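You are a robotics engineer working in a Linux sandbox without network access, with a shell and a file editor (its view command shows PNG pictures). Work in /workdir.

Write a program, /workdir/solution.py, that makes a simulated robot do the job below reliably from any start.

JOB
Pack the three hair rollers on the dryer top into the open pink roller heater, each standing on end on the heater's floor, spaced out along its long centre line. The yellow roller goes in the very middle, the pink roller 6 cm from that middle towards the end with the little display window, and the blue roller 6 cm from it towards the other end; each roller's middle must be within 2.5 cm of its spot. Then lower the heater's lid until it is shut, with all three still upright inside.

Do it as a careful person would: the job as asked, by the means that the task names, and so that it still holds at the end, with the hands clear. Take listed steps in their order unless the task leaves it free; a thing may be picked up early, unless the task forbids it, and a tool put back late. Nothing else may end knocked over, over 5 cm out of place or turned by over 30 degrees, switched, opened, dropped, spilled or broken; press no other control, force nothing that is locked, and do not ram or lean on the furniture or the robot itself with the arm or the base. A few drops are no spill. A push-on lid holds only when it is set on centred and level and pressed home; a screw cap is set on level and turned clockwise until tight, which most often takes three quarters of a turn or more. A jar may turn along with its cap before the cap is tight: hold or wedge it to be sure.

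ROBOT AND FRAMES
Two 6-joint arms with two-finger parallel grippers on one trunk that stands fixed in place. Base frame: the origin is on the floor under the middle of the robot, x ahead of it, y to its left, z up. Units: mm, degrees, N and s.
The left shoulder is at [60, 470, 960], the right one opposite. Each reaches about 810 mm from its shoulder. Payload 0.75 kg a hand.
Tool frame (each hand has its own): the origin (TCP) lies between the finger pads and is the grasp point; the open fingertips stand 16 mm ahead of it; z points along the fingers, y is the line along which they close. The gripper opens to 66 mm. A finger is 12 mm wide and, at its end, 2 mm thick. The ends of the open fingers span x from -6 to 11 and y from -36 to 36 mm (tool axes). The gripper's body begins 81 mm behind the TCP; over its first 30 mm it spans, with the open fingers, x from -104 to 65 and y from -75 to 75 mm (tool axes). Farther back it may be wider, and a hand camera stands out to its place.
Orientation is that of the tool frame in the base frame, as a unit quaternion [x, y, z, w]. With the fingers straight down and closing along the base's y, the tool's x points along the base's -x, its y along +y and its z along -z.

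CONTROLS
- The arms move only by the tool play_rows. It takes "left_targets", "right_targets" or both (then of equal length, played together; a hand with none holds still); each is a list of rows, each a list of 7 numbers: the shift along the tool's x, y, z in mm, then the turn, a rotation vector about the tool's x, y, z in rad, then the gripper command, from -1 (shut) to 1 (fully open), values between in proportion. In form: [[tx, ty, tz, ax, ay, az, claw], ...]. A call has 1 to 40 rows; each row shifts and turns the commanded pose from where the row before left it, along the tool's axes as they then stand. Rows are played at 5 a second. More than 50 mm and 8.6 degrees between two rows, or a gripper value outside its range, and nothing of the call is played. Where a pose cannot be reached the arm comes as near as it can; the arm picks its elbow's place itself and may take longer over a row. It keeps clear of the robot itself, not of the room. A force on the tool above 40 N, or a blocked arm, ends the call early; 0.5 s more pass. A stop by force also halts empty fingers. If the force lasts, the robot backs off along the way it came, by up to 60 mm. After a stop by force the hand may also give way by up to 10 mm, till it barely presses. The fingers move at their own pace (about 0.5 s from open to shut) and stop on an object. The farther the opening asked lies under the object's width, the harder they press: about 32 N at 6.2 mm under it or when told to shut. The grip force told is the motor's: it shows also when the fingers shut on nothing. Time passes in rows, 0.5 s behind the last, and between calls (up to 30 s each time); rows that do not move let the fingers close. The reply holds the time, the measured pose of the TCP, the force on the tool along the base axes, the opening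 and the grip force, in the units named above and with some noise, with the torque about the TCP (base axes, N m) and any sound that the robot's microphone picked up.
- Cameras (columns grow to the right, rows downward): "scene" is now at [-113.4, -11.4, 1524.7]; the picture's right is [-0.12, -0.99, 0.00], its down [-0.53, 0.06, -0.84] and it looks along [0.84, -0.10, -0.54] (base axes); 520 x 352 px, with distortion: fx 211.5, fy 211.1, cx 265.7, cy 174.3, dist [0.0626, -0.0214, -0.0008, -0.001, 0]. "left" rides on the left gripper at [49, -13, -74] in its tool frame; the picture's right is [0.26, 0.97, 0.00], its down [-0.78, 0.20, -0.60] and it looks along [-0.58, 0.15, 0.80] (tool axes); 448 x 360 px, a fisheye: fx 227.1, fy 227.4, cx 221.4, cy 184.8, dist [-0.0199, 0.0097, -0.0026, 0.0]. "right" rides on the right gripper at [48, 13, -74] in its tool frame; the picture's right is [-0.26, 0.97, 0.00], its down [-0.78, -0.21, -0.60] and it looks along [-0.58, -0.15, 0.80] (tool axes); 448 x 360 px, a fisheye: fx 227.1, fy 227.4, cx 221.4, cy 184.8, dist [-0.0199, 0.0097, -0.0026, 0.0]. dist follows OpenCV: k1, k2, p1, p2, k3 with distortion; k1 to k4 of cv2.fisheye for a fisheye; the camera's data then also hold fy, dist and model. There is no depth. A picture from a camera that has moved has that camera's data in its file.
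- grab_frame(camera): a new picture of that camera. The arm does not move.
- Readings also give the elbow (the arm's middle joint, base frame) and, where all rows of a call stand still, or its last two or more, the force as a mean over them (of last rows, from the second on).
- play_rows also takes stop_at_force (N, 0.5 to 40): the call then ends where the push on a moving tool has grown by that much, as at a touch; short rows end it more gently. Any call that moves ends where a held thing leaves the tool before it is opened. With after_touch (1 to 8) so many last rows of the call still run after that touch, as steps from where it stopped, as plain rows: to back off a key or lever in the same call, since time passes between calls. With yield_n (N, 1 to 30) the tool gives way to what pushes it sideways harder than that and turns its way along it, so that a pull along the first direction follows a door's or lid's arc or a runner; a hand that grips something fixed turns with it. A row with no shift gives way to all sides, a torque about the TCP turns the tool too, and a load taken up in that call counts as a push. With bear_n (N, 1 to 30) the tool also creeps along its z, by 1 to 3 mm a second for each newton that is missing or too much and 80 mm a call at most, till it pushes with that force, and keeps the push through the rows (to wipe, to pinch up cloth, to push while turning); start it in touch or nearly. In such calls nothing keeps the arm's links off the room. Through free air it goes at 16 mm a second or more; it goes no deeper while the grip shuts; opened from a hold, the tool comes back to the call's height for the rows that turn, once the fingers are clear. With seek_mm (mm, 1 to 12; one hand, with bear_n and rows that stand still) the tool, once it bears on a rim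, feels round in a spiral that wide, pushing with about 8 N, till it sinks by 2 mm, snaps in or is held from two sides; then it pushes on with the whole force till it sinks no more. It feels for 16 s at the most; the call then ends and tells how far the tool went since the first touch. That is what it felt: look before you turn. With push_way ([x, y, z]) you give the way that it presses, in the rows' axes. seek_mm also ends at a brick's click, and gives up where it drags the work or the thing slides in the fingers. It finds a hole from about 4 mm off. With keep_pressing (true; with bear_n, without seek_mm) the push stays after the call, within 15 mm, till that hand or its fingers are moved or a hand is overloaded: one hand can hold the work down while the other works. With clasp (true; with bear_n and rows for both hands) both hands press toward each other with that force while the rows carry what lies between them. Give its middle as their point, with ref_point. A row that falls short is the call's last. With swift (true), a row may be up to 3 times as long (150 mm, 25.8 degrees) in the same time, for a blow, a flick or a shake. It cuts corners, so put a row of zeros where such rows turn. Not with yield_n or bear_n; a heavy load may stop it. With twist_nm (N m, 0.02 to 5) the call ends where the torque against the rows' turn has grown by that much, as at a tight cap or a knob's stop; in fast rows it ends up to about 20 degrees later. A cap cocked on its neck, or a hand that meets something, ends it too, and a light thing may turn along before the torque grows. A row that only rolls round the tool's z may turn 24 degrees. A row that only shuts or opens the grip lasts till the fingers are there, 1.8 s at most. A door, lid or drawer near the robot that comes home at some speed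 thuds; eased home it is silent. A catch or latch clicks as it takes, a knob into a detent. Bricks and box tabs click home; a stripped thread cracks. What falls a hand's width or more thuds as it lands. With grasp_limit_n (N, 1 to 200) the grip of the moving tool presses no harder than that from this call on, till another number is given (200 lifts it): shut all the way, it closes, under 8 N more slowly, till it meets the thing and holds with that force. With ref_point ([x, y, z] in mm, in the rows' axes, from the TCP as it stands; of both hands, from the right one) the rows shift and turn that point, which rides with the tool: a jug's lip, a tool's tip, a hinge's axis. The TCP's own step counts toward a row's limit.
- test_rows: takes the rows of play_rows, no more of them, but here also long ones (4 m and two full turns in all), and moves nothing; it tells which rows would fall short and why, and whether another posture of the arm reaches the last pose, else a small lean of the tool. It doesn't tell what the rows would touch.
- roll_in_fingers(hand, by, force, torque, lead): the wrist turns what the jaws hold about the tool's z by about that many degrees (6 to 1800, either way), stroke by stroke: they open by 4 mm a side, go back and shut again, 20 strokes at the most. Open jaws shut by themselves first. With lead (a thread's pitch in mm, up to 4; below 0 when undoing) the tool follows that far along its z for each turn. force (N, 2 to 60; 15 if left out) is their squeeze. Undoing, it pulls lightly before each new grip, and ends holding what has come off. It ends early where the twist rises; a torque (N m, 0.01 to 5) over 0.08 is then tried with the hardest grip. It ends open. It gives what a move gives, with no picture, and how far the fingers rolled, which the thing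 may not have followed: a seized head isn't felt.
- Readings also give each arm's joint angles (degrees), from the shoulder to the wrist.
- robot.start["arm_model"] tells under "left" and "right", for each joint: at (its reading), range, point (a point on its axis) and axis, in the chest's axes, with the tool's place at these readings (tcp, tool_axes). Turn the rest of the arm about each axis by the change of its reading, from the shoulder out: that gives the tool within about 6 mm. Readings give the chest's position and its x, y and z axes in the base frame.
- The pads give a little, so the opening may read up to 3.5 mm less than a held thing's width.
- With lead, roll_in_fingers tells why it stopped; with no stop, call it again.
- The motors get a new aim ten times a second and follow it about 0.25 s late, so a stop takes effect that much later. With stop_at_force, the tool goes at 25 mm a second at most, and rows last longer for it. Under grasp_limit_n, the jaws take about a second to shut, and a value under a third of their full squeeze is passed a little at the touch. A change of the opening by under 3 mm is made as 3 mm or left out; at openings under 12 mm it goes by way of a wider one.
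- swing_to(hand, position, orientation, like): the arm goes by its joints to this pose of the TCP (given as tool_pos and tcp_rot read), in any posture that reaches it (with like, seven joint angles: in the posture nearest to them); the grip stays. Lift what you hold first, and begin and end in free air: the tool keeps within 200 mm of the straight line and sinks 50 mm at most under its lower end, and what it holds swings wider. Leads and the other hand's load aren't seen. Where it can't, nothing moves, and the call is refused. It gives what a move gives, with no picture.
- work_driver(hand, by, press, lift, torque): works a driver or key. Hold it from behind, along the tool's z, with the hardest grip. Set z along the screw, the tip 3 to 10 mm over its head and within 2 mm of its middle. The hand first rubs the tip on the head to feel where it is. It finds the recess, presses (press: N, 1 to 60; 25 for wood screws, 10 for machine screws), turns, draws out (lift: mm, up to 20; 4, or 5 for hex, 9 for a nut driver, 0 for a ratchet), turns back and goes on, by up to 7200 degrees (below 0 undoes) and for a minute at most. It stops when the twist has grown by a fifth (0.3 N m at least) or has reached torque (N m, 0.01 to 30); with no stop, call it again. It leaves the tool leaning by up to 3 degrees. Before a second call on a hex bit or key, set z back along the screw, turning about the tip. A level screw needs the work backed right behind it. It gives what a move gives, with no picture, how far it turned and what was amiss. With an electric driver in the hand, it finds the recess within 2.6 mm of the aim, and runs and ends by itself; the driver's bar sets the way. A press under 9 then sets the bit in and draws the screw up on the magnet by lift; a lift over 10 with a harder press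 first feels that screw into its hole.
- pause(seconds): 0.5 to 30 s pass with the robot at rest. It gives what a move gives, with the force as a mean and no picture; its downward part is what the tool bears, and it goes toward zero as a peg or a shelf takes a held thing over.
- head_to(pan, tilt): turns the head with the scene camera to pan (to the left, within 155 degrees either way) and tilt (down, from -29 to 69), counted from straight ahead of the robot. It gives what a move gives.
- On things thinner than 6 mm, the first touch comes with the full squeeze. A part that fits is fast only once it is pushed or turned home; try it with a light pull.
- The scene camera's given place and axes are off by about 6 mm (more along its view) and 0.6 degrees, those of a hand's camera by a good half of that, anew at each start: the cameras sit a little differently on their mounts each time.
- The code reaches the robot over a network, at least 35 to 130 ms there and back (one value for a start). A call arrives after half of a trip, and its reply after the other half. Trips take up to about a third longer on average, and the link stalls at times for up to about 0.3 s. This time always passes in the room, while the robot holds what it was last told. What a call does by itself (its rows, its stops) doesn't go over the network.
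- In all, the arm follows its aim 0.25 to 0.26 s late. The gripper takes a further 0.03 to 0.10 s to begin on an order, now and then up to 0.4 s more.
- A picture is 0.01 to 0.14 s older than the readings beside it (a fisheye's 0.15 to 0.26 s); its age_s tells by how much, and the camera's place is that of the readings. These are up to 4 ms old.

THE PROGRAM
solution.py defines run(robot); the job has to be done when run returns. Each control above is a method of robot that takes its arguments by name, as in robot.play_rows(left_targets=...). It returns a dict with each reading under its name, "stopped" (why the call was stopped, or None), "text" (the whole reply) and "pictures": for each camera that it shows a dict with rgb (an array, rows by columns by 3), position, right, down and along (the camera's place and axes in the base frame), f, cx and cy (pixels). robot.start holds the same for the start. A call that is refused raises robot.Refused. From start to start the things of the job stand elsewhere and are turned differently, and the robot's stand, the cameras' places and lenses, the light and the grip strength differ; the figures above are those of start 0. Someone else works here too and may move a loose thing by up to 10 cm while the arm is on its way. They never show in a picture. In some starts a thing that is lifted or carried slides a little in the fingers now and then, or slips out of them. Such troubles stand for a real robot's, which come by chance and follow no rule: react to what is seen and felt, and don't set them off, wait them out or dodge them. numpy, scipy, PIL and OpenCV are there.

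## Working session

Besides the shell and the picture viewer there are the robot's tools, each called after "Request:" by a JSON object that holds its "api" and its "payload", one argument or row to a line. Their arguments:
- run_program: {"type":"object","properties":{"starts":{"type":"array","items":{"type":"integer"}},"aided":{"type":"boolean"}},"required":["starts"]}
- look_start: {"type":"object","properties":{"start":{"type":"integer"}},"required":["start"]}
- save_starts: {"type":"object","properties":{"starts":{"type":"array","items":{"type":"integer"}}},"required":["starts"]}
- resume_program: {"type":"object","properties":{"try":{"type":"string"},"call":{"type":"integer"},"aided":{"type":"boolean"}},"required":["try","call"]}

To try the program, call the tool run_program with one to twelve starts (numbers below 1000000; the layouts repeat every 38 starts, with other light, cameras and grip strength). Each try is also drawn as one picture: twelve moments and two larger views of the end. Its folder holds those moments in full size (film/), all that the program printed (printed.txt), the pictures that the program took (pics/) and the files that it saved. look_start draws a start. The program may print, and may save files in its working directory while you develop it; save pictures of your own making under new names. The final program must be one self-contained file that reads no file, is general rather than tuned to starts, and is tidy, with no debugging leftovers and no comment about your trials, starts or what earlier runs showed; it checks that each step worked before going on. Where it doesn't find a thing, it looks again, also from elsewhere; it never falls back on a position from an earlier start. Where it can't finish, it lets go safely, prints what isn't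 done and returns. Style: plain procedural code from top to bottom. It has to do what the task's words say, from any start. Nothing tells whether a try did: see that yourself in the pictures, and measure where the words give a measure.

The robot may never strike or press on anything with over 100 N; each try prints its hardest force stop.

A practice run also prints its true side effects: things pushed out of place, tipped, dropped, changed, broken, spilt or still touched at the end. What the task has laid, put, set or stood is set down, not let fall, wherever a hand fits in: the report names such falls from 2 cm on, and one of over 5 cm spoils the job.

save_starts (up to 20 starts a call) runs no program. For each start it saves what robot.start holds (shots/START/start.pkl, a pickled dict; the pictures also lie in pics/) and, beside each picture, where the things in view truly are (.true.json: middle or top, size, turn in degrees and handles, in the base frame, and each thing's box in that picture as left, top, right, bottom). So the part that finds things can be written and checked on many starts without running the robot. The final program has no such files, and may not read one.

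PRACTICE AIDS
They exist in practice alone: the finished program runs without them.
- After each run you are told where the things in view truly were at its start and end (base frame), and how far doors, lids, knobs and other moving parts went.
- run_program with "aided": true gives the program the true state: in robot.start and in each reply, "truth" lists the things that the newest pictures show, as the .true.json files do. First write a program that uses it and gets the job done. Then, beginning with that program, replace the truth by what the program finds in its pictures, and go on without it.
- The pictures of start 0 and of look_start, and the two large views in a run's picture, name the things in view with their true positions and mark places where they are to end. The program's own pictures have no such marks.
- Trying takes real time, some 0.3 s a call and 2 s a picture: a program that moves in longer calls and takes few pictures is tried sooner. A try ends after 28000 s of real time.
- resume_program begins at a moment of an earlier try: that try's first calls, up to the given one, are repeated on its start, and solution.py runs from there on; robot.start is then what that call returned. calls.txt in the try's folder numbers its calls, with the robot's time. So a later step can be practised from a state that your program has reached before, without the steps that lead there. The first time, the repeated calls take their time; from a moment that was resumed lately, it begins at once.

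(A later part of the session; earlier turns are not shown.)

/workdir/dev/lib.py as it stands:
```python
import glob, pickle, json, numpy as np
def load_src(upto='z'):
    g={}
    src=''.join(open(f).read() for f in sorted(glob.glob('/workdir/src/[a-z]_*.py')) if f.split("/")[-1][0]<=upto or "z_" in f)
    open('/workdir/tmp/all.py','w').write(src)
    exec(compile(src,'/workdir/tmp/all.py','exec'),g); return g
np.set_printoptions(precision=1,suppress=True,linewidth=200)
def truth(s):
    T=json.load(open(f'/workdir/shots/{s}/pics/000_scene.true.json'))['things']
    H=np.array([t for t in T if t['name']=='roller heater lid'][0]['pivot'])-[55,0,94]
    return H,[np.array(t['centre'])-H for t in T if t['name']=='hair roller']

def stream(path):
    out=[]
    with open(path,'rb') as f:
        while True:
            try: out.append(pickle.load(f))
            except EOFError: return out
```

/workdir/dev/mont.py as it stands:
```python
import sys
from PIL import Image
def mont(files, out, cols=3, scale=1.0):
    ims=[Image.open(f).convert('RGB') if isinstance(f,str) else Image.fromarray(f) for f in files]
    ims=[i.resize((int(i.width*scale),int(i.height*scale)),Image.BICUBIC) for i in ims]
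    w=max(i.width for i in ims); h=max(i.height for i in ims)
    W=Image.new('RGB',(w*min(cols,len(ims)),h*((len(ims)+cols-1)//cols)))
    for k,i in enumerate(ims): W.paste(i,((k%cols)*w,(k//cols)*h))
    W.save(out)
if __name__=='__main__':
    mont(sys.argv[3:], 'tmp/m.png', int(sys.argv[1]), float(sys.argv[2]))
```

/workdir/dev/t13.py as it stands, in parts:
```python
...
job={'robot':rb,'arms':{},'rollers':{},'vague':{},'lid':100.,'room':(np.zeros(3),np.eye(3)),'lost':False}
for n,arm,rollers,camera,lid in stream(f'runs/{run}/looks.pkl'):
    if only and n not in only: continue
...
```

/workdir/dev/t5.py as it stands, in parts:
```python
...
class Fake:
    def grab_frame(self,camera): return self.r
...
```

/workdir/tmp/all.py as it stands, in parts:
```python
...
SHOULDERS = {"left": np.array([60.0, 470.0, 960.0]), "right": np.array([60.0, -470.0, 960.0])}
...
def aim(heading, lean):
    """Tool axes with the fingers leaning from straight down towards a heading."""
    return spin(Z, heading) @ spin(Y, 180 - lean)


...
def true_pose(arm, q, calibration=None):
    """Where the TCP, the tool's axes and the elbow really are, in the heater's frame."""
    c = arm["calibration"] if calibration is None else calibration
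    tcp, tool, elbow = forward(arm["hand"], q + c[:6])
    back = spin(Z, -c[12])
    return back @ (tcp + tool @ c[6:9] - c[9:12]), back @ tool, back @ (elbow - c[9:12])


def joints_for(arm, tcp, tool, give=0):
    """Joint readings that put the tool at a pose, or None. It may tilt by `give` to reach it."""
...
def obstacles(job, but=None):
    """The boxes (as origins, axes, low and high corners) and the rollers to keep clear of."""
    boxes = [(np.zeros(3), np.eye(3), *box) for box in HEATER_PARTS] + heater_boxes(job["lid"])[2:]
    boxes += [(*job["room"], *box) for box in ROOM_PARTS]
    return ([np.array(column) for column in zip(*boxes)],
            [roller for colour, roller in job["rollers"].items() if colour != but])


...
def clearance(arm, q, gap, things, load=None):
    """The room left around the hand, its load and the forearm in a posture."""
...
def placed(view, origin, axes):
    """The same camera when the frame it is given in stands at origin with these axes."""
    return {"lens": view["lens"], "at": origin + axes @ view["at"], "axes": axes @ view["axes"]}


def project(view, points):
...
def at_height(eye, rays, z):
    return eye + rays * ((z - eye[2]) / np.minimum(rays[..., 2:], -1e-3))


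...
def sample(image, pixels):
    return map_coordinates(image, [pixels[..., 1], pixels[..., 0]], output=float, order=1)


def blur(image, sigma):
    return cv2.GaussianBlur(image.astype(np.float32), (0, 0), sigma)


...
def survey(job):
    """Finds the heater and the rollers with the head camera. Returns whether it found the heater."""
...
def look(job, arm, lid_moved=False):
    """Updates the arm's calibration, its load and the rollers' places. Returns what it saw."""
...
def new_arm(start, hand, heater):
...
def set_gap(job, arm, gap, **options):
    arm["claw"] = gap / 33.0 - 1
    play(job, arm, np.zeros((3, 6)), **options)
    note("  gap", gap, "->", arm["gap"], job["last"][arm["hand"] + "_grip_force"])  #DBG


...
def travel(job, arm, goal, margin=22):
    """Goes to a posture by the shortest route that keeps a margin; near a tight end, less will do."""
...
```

View /workdir/tmp/m.png

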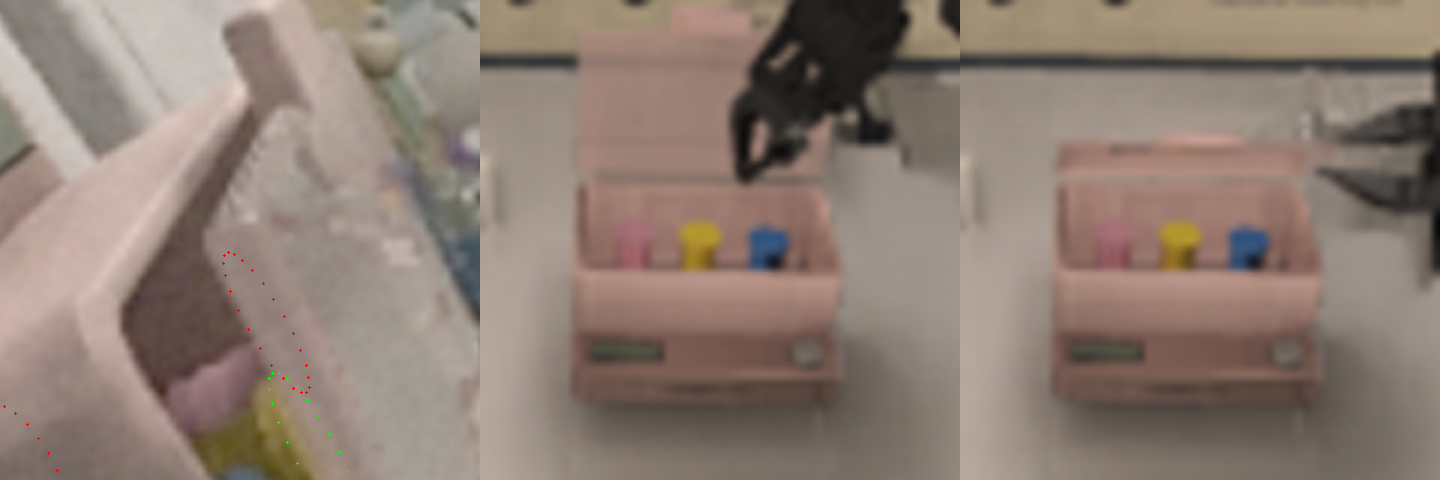

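```bash
cd /workdir && cat > dev/t27.py <<'E'
import sys; sys.path.insert(0,'dev')
from lib import *; g=load_src('f'); globals().update(g)
from mont import mont
ims=[]
for run in sys.argv[1:]:
    n,arm,rollers,camera,lid=stream(f'runs/{run}/looks.pkl')[-1]
    v=placed(camera,*true_pose(arm,arm['q'])[:2]); u=project(v,np.array([[0,0,76.]]))[0].astype(int)
    im=camera['lens']['rgb'][u[1]-35:u[1]+35,u[0]-35:u[0]+35]/arm['white']
    im=cv2.resize((255*np.clip(im/255.,0,1)**.6).astype(np.uint8),None,fx=5,fy=5,interpolation=cv2.INTER_CUBIC)
    cv2.putText(im,run[-2:],(8,30),0,1,(255,255,0),2); ims.append(im); print(run,v['at'])
mont(ims,'tmp/m.png',4,1.0)
E
python3 dev/t27.py 016_start{42,40,43,44,46,49,50,51}
```

```text
016_start42 [-103.5 -215.6  146.1]
016_start40 [-105.4 -225.2  150.7]
016_start43 [-107.3 -219.1  149.9]
016_start44 [-73.  230.6 139.5]
016_start46 [ -75.2 -236.   143.4]
016_start49 [-73.2 230.5 134.2]
016_start50 [-71.8 236.  139.8]
016_start51 [-107.2 -219.9  151.8]
```

View /workdir/tmp/m.png

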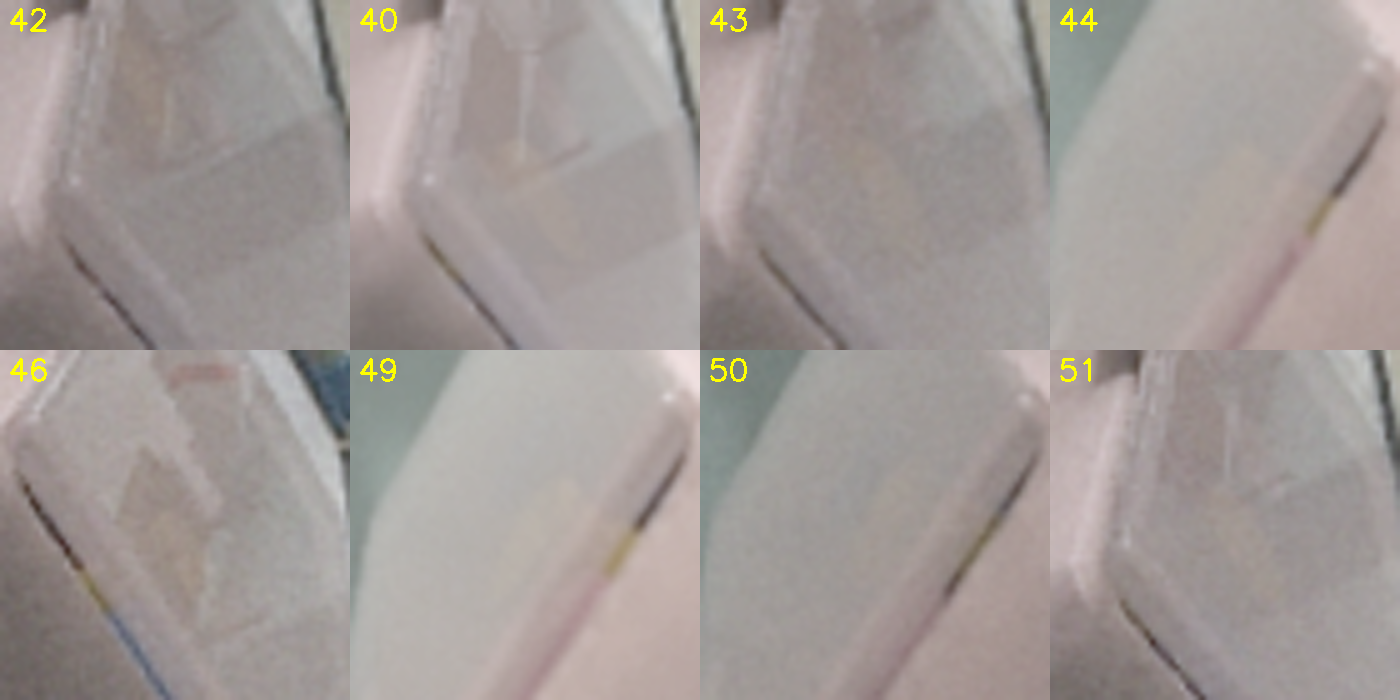

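```bash
cd /workdir && cat dev/probe.py; cat dev/p20.py | head -40; python3 - <<'E'
import sys; sys.path.insert(0,'/workdir/dev')
from lib import *
n,arm,rollers,camera,lid=stream('/workdir/runs/016_start42/looks.pkl')[-1]
print(list(arm), arm['calibration'].round(2).tolist(), arm['mount'].round(2).tolist())
E
```

```text
import glob,sys
fs=sorted(glob.glob('/workdir/src/[a-z]_*.py'))
src=''.join(open(f).read() for f in fs)+'\n\n'+open(sys.argv[1]).read()
open('/workdir/solution.py','w').write(src); compile(src,'solution.py','exec')


def run(robot):
    global STRETCHED_ELBOW, stairs
    job = {"robot": robot, "arms": {}, "rollers": {}, "vague": {}, "hints": {}, "lid": LID_OPEN,
           "room": (np.zeros(3), np.eye(3)), "lost": True}
    arm = new_arm(robot.start, "right", np.array([490, 40, 915, 0.]))
    def Q(e): return np.array([57, 58 - e / 2, e, -32, 85, 62.])
    def F(): return np.linalg.norm(job["last"]["right_contact_force"])
    move(job, arm, [Q(60)]); move(job, arm, [Q(45)]); move(job, arm, [Q(55)]); move(job, arm, [Q(38)])
    base = stairs
    def mk(rest, pre, holds):
        def st(here, goal, way, pace):
            first, second = np.eye(6)[[1, 2] if way[1] < 0 else [2, 1]]
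            postures = np.linspace(here, goal, int(abs(goal[2] - here[2]) * 12 / pace) + 2)
            w1, w2 = way * (1 - (1 + pre) * second), way * (1 - (1 + pre) * first)
            for a, b in zip(postures, postures[1:]):
                half = b + (a - b) * second
                yield from [(a, way * (1 - first - second))] * rest
                yield from [(q, w1) for q in (a, half) + (half,) * holds]
                yield from [(half, way * (1 - first - second))] * rest
                yield from [(q, w2) for q in (half, b) + (b,) * holds]
        return st
    for name, zone, st, pace in (("cont9", 0, base, 9), ("cont2", 0, base, 2), ("stair", 36, base, 9), ("rest", 36, mk(1, 0, 1), 12), ("hold", 36, mk(0, 0, 1), 12)):
        STRETCHED_ELBOW, stairs = zone, st
        out = []
        for e in (28, 22, 17, 22, 28, 36):
            ok = move(job, arm, [Q(e)], pace=pace)
            out.append("%d:%s%.0f(%.1f)" % (e, "" if ok else "STOP", F(), arm["q"][2]))
        print(name, *out)
    STRETCHED_ELBOW, stairs = 36, mk(1, 0, 1)
    move(job, arm, [Q(23)], pace=20)
    q = arm["q"].copy()
    for w in ((0, 0), (0.8, 0), (0, 0), (-0.8, 0), (0, 0), (0, 0.8), (0, 0), (0, -0.8), (0, 0)):
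        play(job, arm, rows_to(arm, q + lead_terms("right", q, np.r_[0, w, 0, 0, 0]) @ arm["lead"]) + [np.zeros(6)] * 3)
        print(w, job["last"]["right_contact_force"], (arm["q"] - q).round(2).tolist())
    print(arm["lead"].round(2).tolist())
['hand', 'q', 'home', 'way', 'lead', 'lead doubt', 'sent', 'learnt at', 'gap', 'claw', 'holds', 'load', 'camera', 'mount', 'mount known', 'calibrated', 'white', 'calibration', 'doubt', 'looked from'] [0.56, 0.11, -0.1, 0.28, -1.93, -0.8, -0.53, 0.24, 0.79, 544.1, -103.31, 913.29, 0.75] [-0.26, -1.35, 3.98]
```

```bash
cd /workdir && cat > dev/p21.py <<'E'
def run(robot):
    job = {"robot": robot, "arms": {}, "rollers": {}, "vague": {}, "hints": {}, "lid": 0,
           "room": (np.zeros(3), np.eye(3)), "lost": True}
    print(survey(job))
    T = robot.grab_frame(camera="scene")["truth"]
    T = T["things"] if isinstance(T, dict) else T
    H = np.array([t for t in T if t["name"] == "roller heater lid"][0]["pivot"]) - [55, 0, 94]
    job["heater"], job["lost"] = np.r_[H, 0], False
    for hand in SHOULDERS:
        arm = job["arms"][hand] = new_arm(dict(robot.start, **robot.grab_frame(camera=hand)), hand, job["heater"])
        arm["lead doubt"] = arm["lead doubt"] + np.diag(np.repeat([0, 8, 1.5], [12, 3, 3]) ** 2)
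    hand = "right" if H[1] < 0 else "left"
    arm, side = job["arms"][hand], np.sign(SHOULDERS[hand][1])
    set_gap(job, arm, 66)
    for heading, lean, sight, distance in ((45, 28, 40, 260), (15, 28, 40, 200), (15, 15, 20, 170), (0, 10, 5, 150), (0, 30, 25, 150), (40, 25, 20, 170)):
        tool = aim(-side * heading, lean)
        tcp = np.array([0, 0, 76]) - distance * aim(-side * heading, sight)[:, 2] - tool @ arm["camera"]["at"]
        goal = joints_for(arm, tcp, tool, 15)
        if goal is not None and clearance(arm, goal, 66, obstacles(job)) > 20 and travel(job, arm, goal):
            look(job, arm)
    T = robot.grab_frame(camera=hand)["truth"]
    T = T["things"] if isinstance(T, dict) else T
    print([(np.array(t["centre"]) - H).tolist() for t in T if t["name"] == "hair roller"])
E
python3 dev/probe.py dev/p21.py; tail -1 runs/016_start50/calls.txt
```

```text
116 325.8 s play_rows
```

Request:
{"api": "resume_program", "payload": {
  "try": "016_start42",
  "call": 122,
  "aided": true
}}

```text
start 42: the program ran to its end; ended at 339 s after 16 calls; force stops 0; side effects: none; picture: runs/017_start42/film.png
truly, at the start (base frame, mm): hair roller middle [433.0, 108.0, 945.0], turned -26.0 degrees; hair roller middle [581.0, -253.0, 945.0], turned -7.0 degrees; hair roller middle [462.0, -295.0, 945.0], turned 136.0 degrees; roller heater lid middle [606.0, -110.0, 1067.0], turned to 100.0 degrees (shut 0.0, open 100.0); roller heater start button middle [464.0, -185.0, 955.0], slid to -0.0 (shut 0.0, open 3.0); washer lid middle [620.0, 602.0, 910.0], turned to -0.0 degrees (shut 0.0, open 100.0)
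truly, at the end (base frame, mm): roller heater top [540.0, -110.0, 931.0], turned -90.0 degrees; roller heater lid middle [536.0, -110.0, 1010.0], turned to -0.0 degrees (shut 0.0, open 100.0); roller heater middle [520.0, -110.0, 959.0], turned -90.0 degrees; roller heater start button middle [464.0, -185.0, 955.0], slid to -0.0 (shut 0.0, open 3.0); lip balm middle [650.0, 70.0, 948.0], turned -90.0 degrees; roller heater cord middle [740.0, -194.0, 931.0]; roller heater plug middle [790.0, -274.0, 929.0], turned 69.0 degrees; dryer heat dial middle [923.0, -75.0, 999.0], turned to 110.0 degrees (shut 0.0, open 110.0); dryer cycle dial middle [923.0, 48.0, 999.0], turned to 0.0 degrees (shut 0.0, open 240.0); washer lid middle [620.0, 602.0, 910.0], turned to -0.0 degrees (shut 0.0, open 100.0)
truly, parts that move: roller heater lid turns from 0 (shut) to 100 (open) degrees: 100 at the start, -0 to 100 on the way, -0 at the end; roller heater start button slides from 0 (shut) to 3 (open) mm: -0 at the start, -0 to -0 on the way, -0 at the end; washer lid turns from 0 (shut) to 100 (open) degrees: -0 at the start, -0 to -0 on the way, -0 at the end; dryer heat dial turns from 0 (shut) to 110 (open) degrees: 110 at the start, 110 to 110 on the way, 110 at the end; dryer cycle dial turns from 0 (shut) to 240 (open) degrees: 0 at the start, 0 to 0 on the way, 0 at the end; dryer lint screen slides from 0 (shut) to 200 (open) mm: -0 at the start, -0 to -0 on the way, -0 at the end; dryer start button slides from 0 (shut) to 3 (open) mm: -0 at the start, -0 to -0 on the way, -0 at the end
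True
[]
```

Request:
{"api": "resume_program", "payload": {
  "try": "016_start50",
  "call": 116,
  "aided": true
}}

```text
start 50: the program ran to its end; ended at 348 s after 16 calls; force stops 0; side effects: none; picture: runs/018_start50/film.png
truly, at the start (base frame, mm): hair roller middle [526.0, 220.0, 945.0], turned 9.0 degrees; hair roller middle [597.0, -75.0, 945.0], turned 135.0 degrees; hair roller middle [372.0, -118.0, 945.0], turned -30.0 degrees; roller heater lid middle [556.0, 40.0, 1067.0], turned to 100.0 degrees (shut 0.0, open 100.0); lip balm middle [600.0, 220.0, 948.0], turned -90.0 degrees
truly, at the end (base frame, mm): roller heater lid middle [486.0, 40.0, 1010.0], turned to -0.0 degrees (shut 0.0, open 100.0); roller heater middle [470.0, 40.0, 959.0], turned -90.0 degrees; roller heater start button middle [414.0, -35.0, 955.0], slid to -0.0 (shut 0.0, open 3.0); lip balm middle [600.0, 220.0, 948.0], turned -90.0 degrees; roller heater cord middle [690.0, -44.0, 931.0]; roller heater plug middle [740.0, -124.0, 929.0], turned 69.0 degrees; dryer heat dial middle [873.0, 75.0, 999.0], turned to 110.0 degrees (shut 0.0, open 110.0); dryer cycle dial middle [873.0, 198.0, 999.0], turned to 0.0 degrees (shut 0.0, open 240.0)
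truly, parts that move: roller heater lid turns from 0 (shut) to 100 (open) degrees: 100 at the start, -0 to 100 on the way, -0 at the end; roller heater start button slides from 0 (shut) to 3 (open) mm: -0 at the start, -0 to -0 on the way, -0 at the end; dryer cycle dial turns from 0 (shut) to 240 (open) degrees: 0 at the start, 0 to 0 on the way, 0 at the end; dryer heat dial turns from 0 (shut) to 110 (open) degrees: 110 at the start, 110 to 110 on the way, 110 at the end; washer start button slides from 0 (shut) to 3 (open) mm: -0 at the start, -0 to -0 on the way, -0 at the end; dryer lint screen slides from 0 (shut) to 200 (open) mm: -0 at the start, -0 to -0 on the way, -0 at the end; dryer door turns from 0 (shut) to 88 (open) degrees: -0 at the start, -0 to -0 on the way, -0 at the end; dryer start button slides from 0 (shut) to 3 (open) mm: -0 at the start, -0 to -0 on the way, -0 at the end
True
[]
```

```bash
cd /workdir && cat > dev/t28.py <<'E'
import sys; sys.path.insert(0,'dev')
from lib import *; g=load_src('f'); globals().update(g)
from mont import mont
ims=[]
for run in sys.argv[1:]:
  for n,arm,rollers,camera,lid in stream(f'runs/{run}/looks.pkl'):
    im=camera['lens']['rgb'][0:300,70:380].copy()
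    cv2.putText(im,run[-2:]+':%d'%n,(8,30),0,.7,(255,255,0),2); ims.append(im)
mont(ims,'tmp/m.png',5,.95)
E
python3 dev/t28.py 017_start42 018_start50; grep look runs/01[78]_*/log.txt | cut -c1-60
```

```text
runs/017_start42/log.txt:  look right  110/115 shift [0.2 2.
runs/017_start42/log.txt:  look right  82/82 shift [-1.8  0.
runs/017_start42/log.txt:  look right  54/54 shift [-0.2 -0.
runs/017_start42/log.txt:  look right  50/50 shift [ 0.2 -0.
runs/017_start42/log.txt:  look right  47/47 shift [-0.3 -0.
runs/018_start50/log.txt:  look left  111/118 shift [ 0.7  5
runs/018_start50/log.txt:  look left  71/71 shift [ 0.5  0.2
runs/018_start50/log.txt:  look left  47/48 shift [ 0.  -0.4
runs/018_start50/log.txt:  look left  49/50 shift [ 0.2 -0.5
runs/018_start50/log.txt:  look left  49/49 shift [-0.2  0. 
```

View /workdir/tmp/m.png

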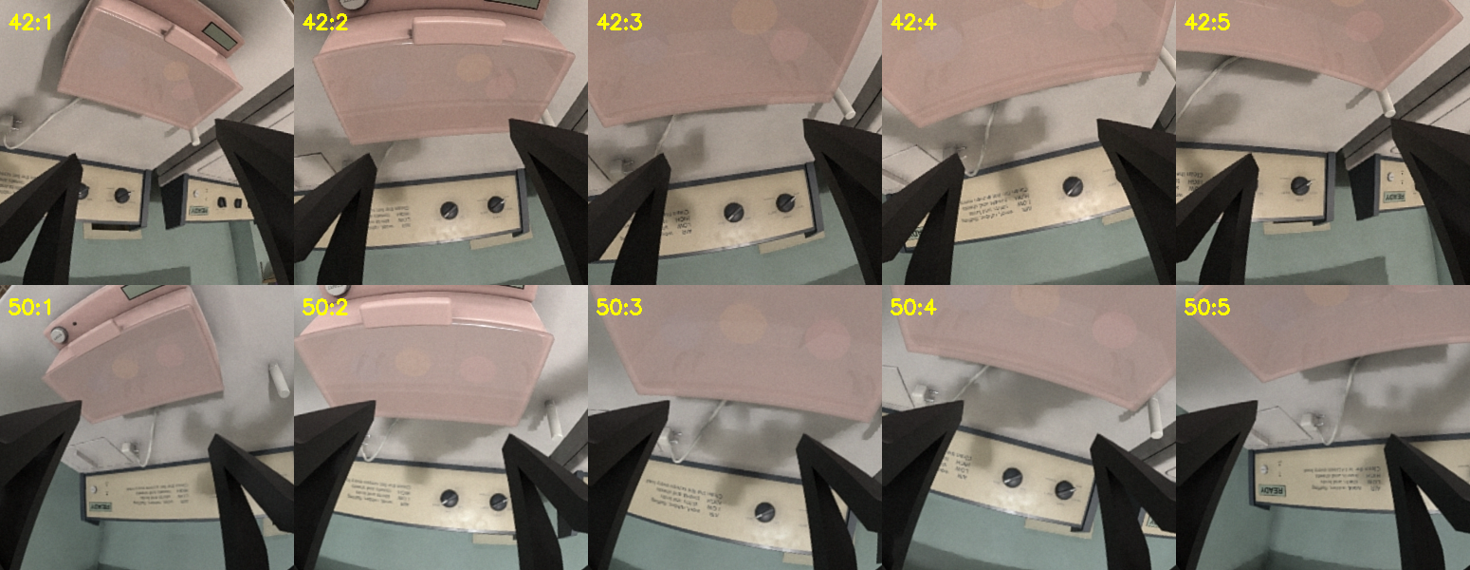

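```bash
cd /workdir && cat > dev/t29.py <<'E'
import sys; sys.path.insert(0,'dev')
from lib import *; g=load_src('f'); globals().update(g)
from mont import mont
ims=[]
for run in sys.argv[1:]:
  L=stream(f'runs/{run}/looks.pkl')
  for k in (0,1):
    n,arm,rollers,camera,lid=L[k]
    v=placed(camera,*true_pose(arm,arm['q'],L[k+1][1]['calibration'])[:2])
    image=camera['lens']['rgb']/L[k+1][1]['white']
    xs,ys=np.mgrid[-55:56,-100:101]
    P=np.c_[xs.ravel(),ys.ravel(),np.full(xs.size,76.)]
    px=project(v,P)
    flat=np.dstack([sample(image[...,c],px).reshape(xs.shape) for c in range(3)])
    on=(np.abs(at_height(v['at'],P-v['at'],97)[:,:2])<[50,95]).all(1).reshape(xs.shape)
    sm=blur(flat,1.5); d=sm-np.median(sm[on],0)
    ims.append(np.clip(128+9*(d-d.mean(2,keepdims=True)*.7),0,255).astype(np.uint8)*on[...,None])
    bg=np.median(sm[on],0)
    print(run,k,bg,*[d[55+x-6:55+x+7,100+y-6:100+y+7].mean((0,1)) for x,y in (((8,53),(2,-52),(-15,22)) if '42' in run else ((3,53),(10,-55),(3,-3)))])
mont([cv2.resize(i,None,fx=3,fy=3) for i in ims],'tmp/m.png',2,1)
E
python3 dev/t29.py 017_start42 018_start50
```

```text
017_start42 0 [151.2 135.8 132.9] [5.1 0.8 2.8] [0.9 3.8 7.8] [ 7.5  4.7 -0.4]
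017_start42 1 [149.6 134.1 131.9] [5.7 1.5 2.3] [0.5 3.4 7. ] [10.2  7.5  2.1]
018_start50 0 [143.  129.4 127.4] [11.3  5.7  6.6] [-3.5 -1.3  1.6] [9.5 6.5 1. ]
018_start50 1 [171.5 155.4 153.3] [10.5  5.1  6. ] [-3.2 -0.4  2.3] [9.8 6.8 1.1]
```

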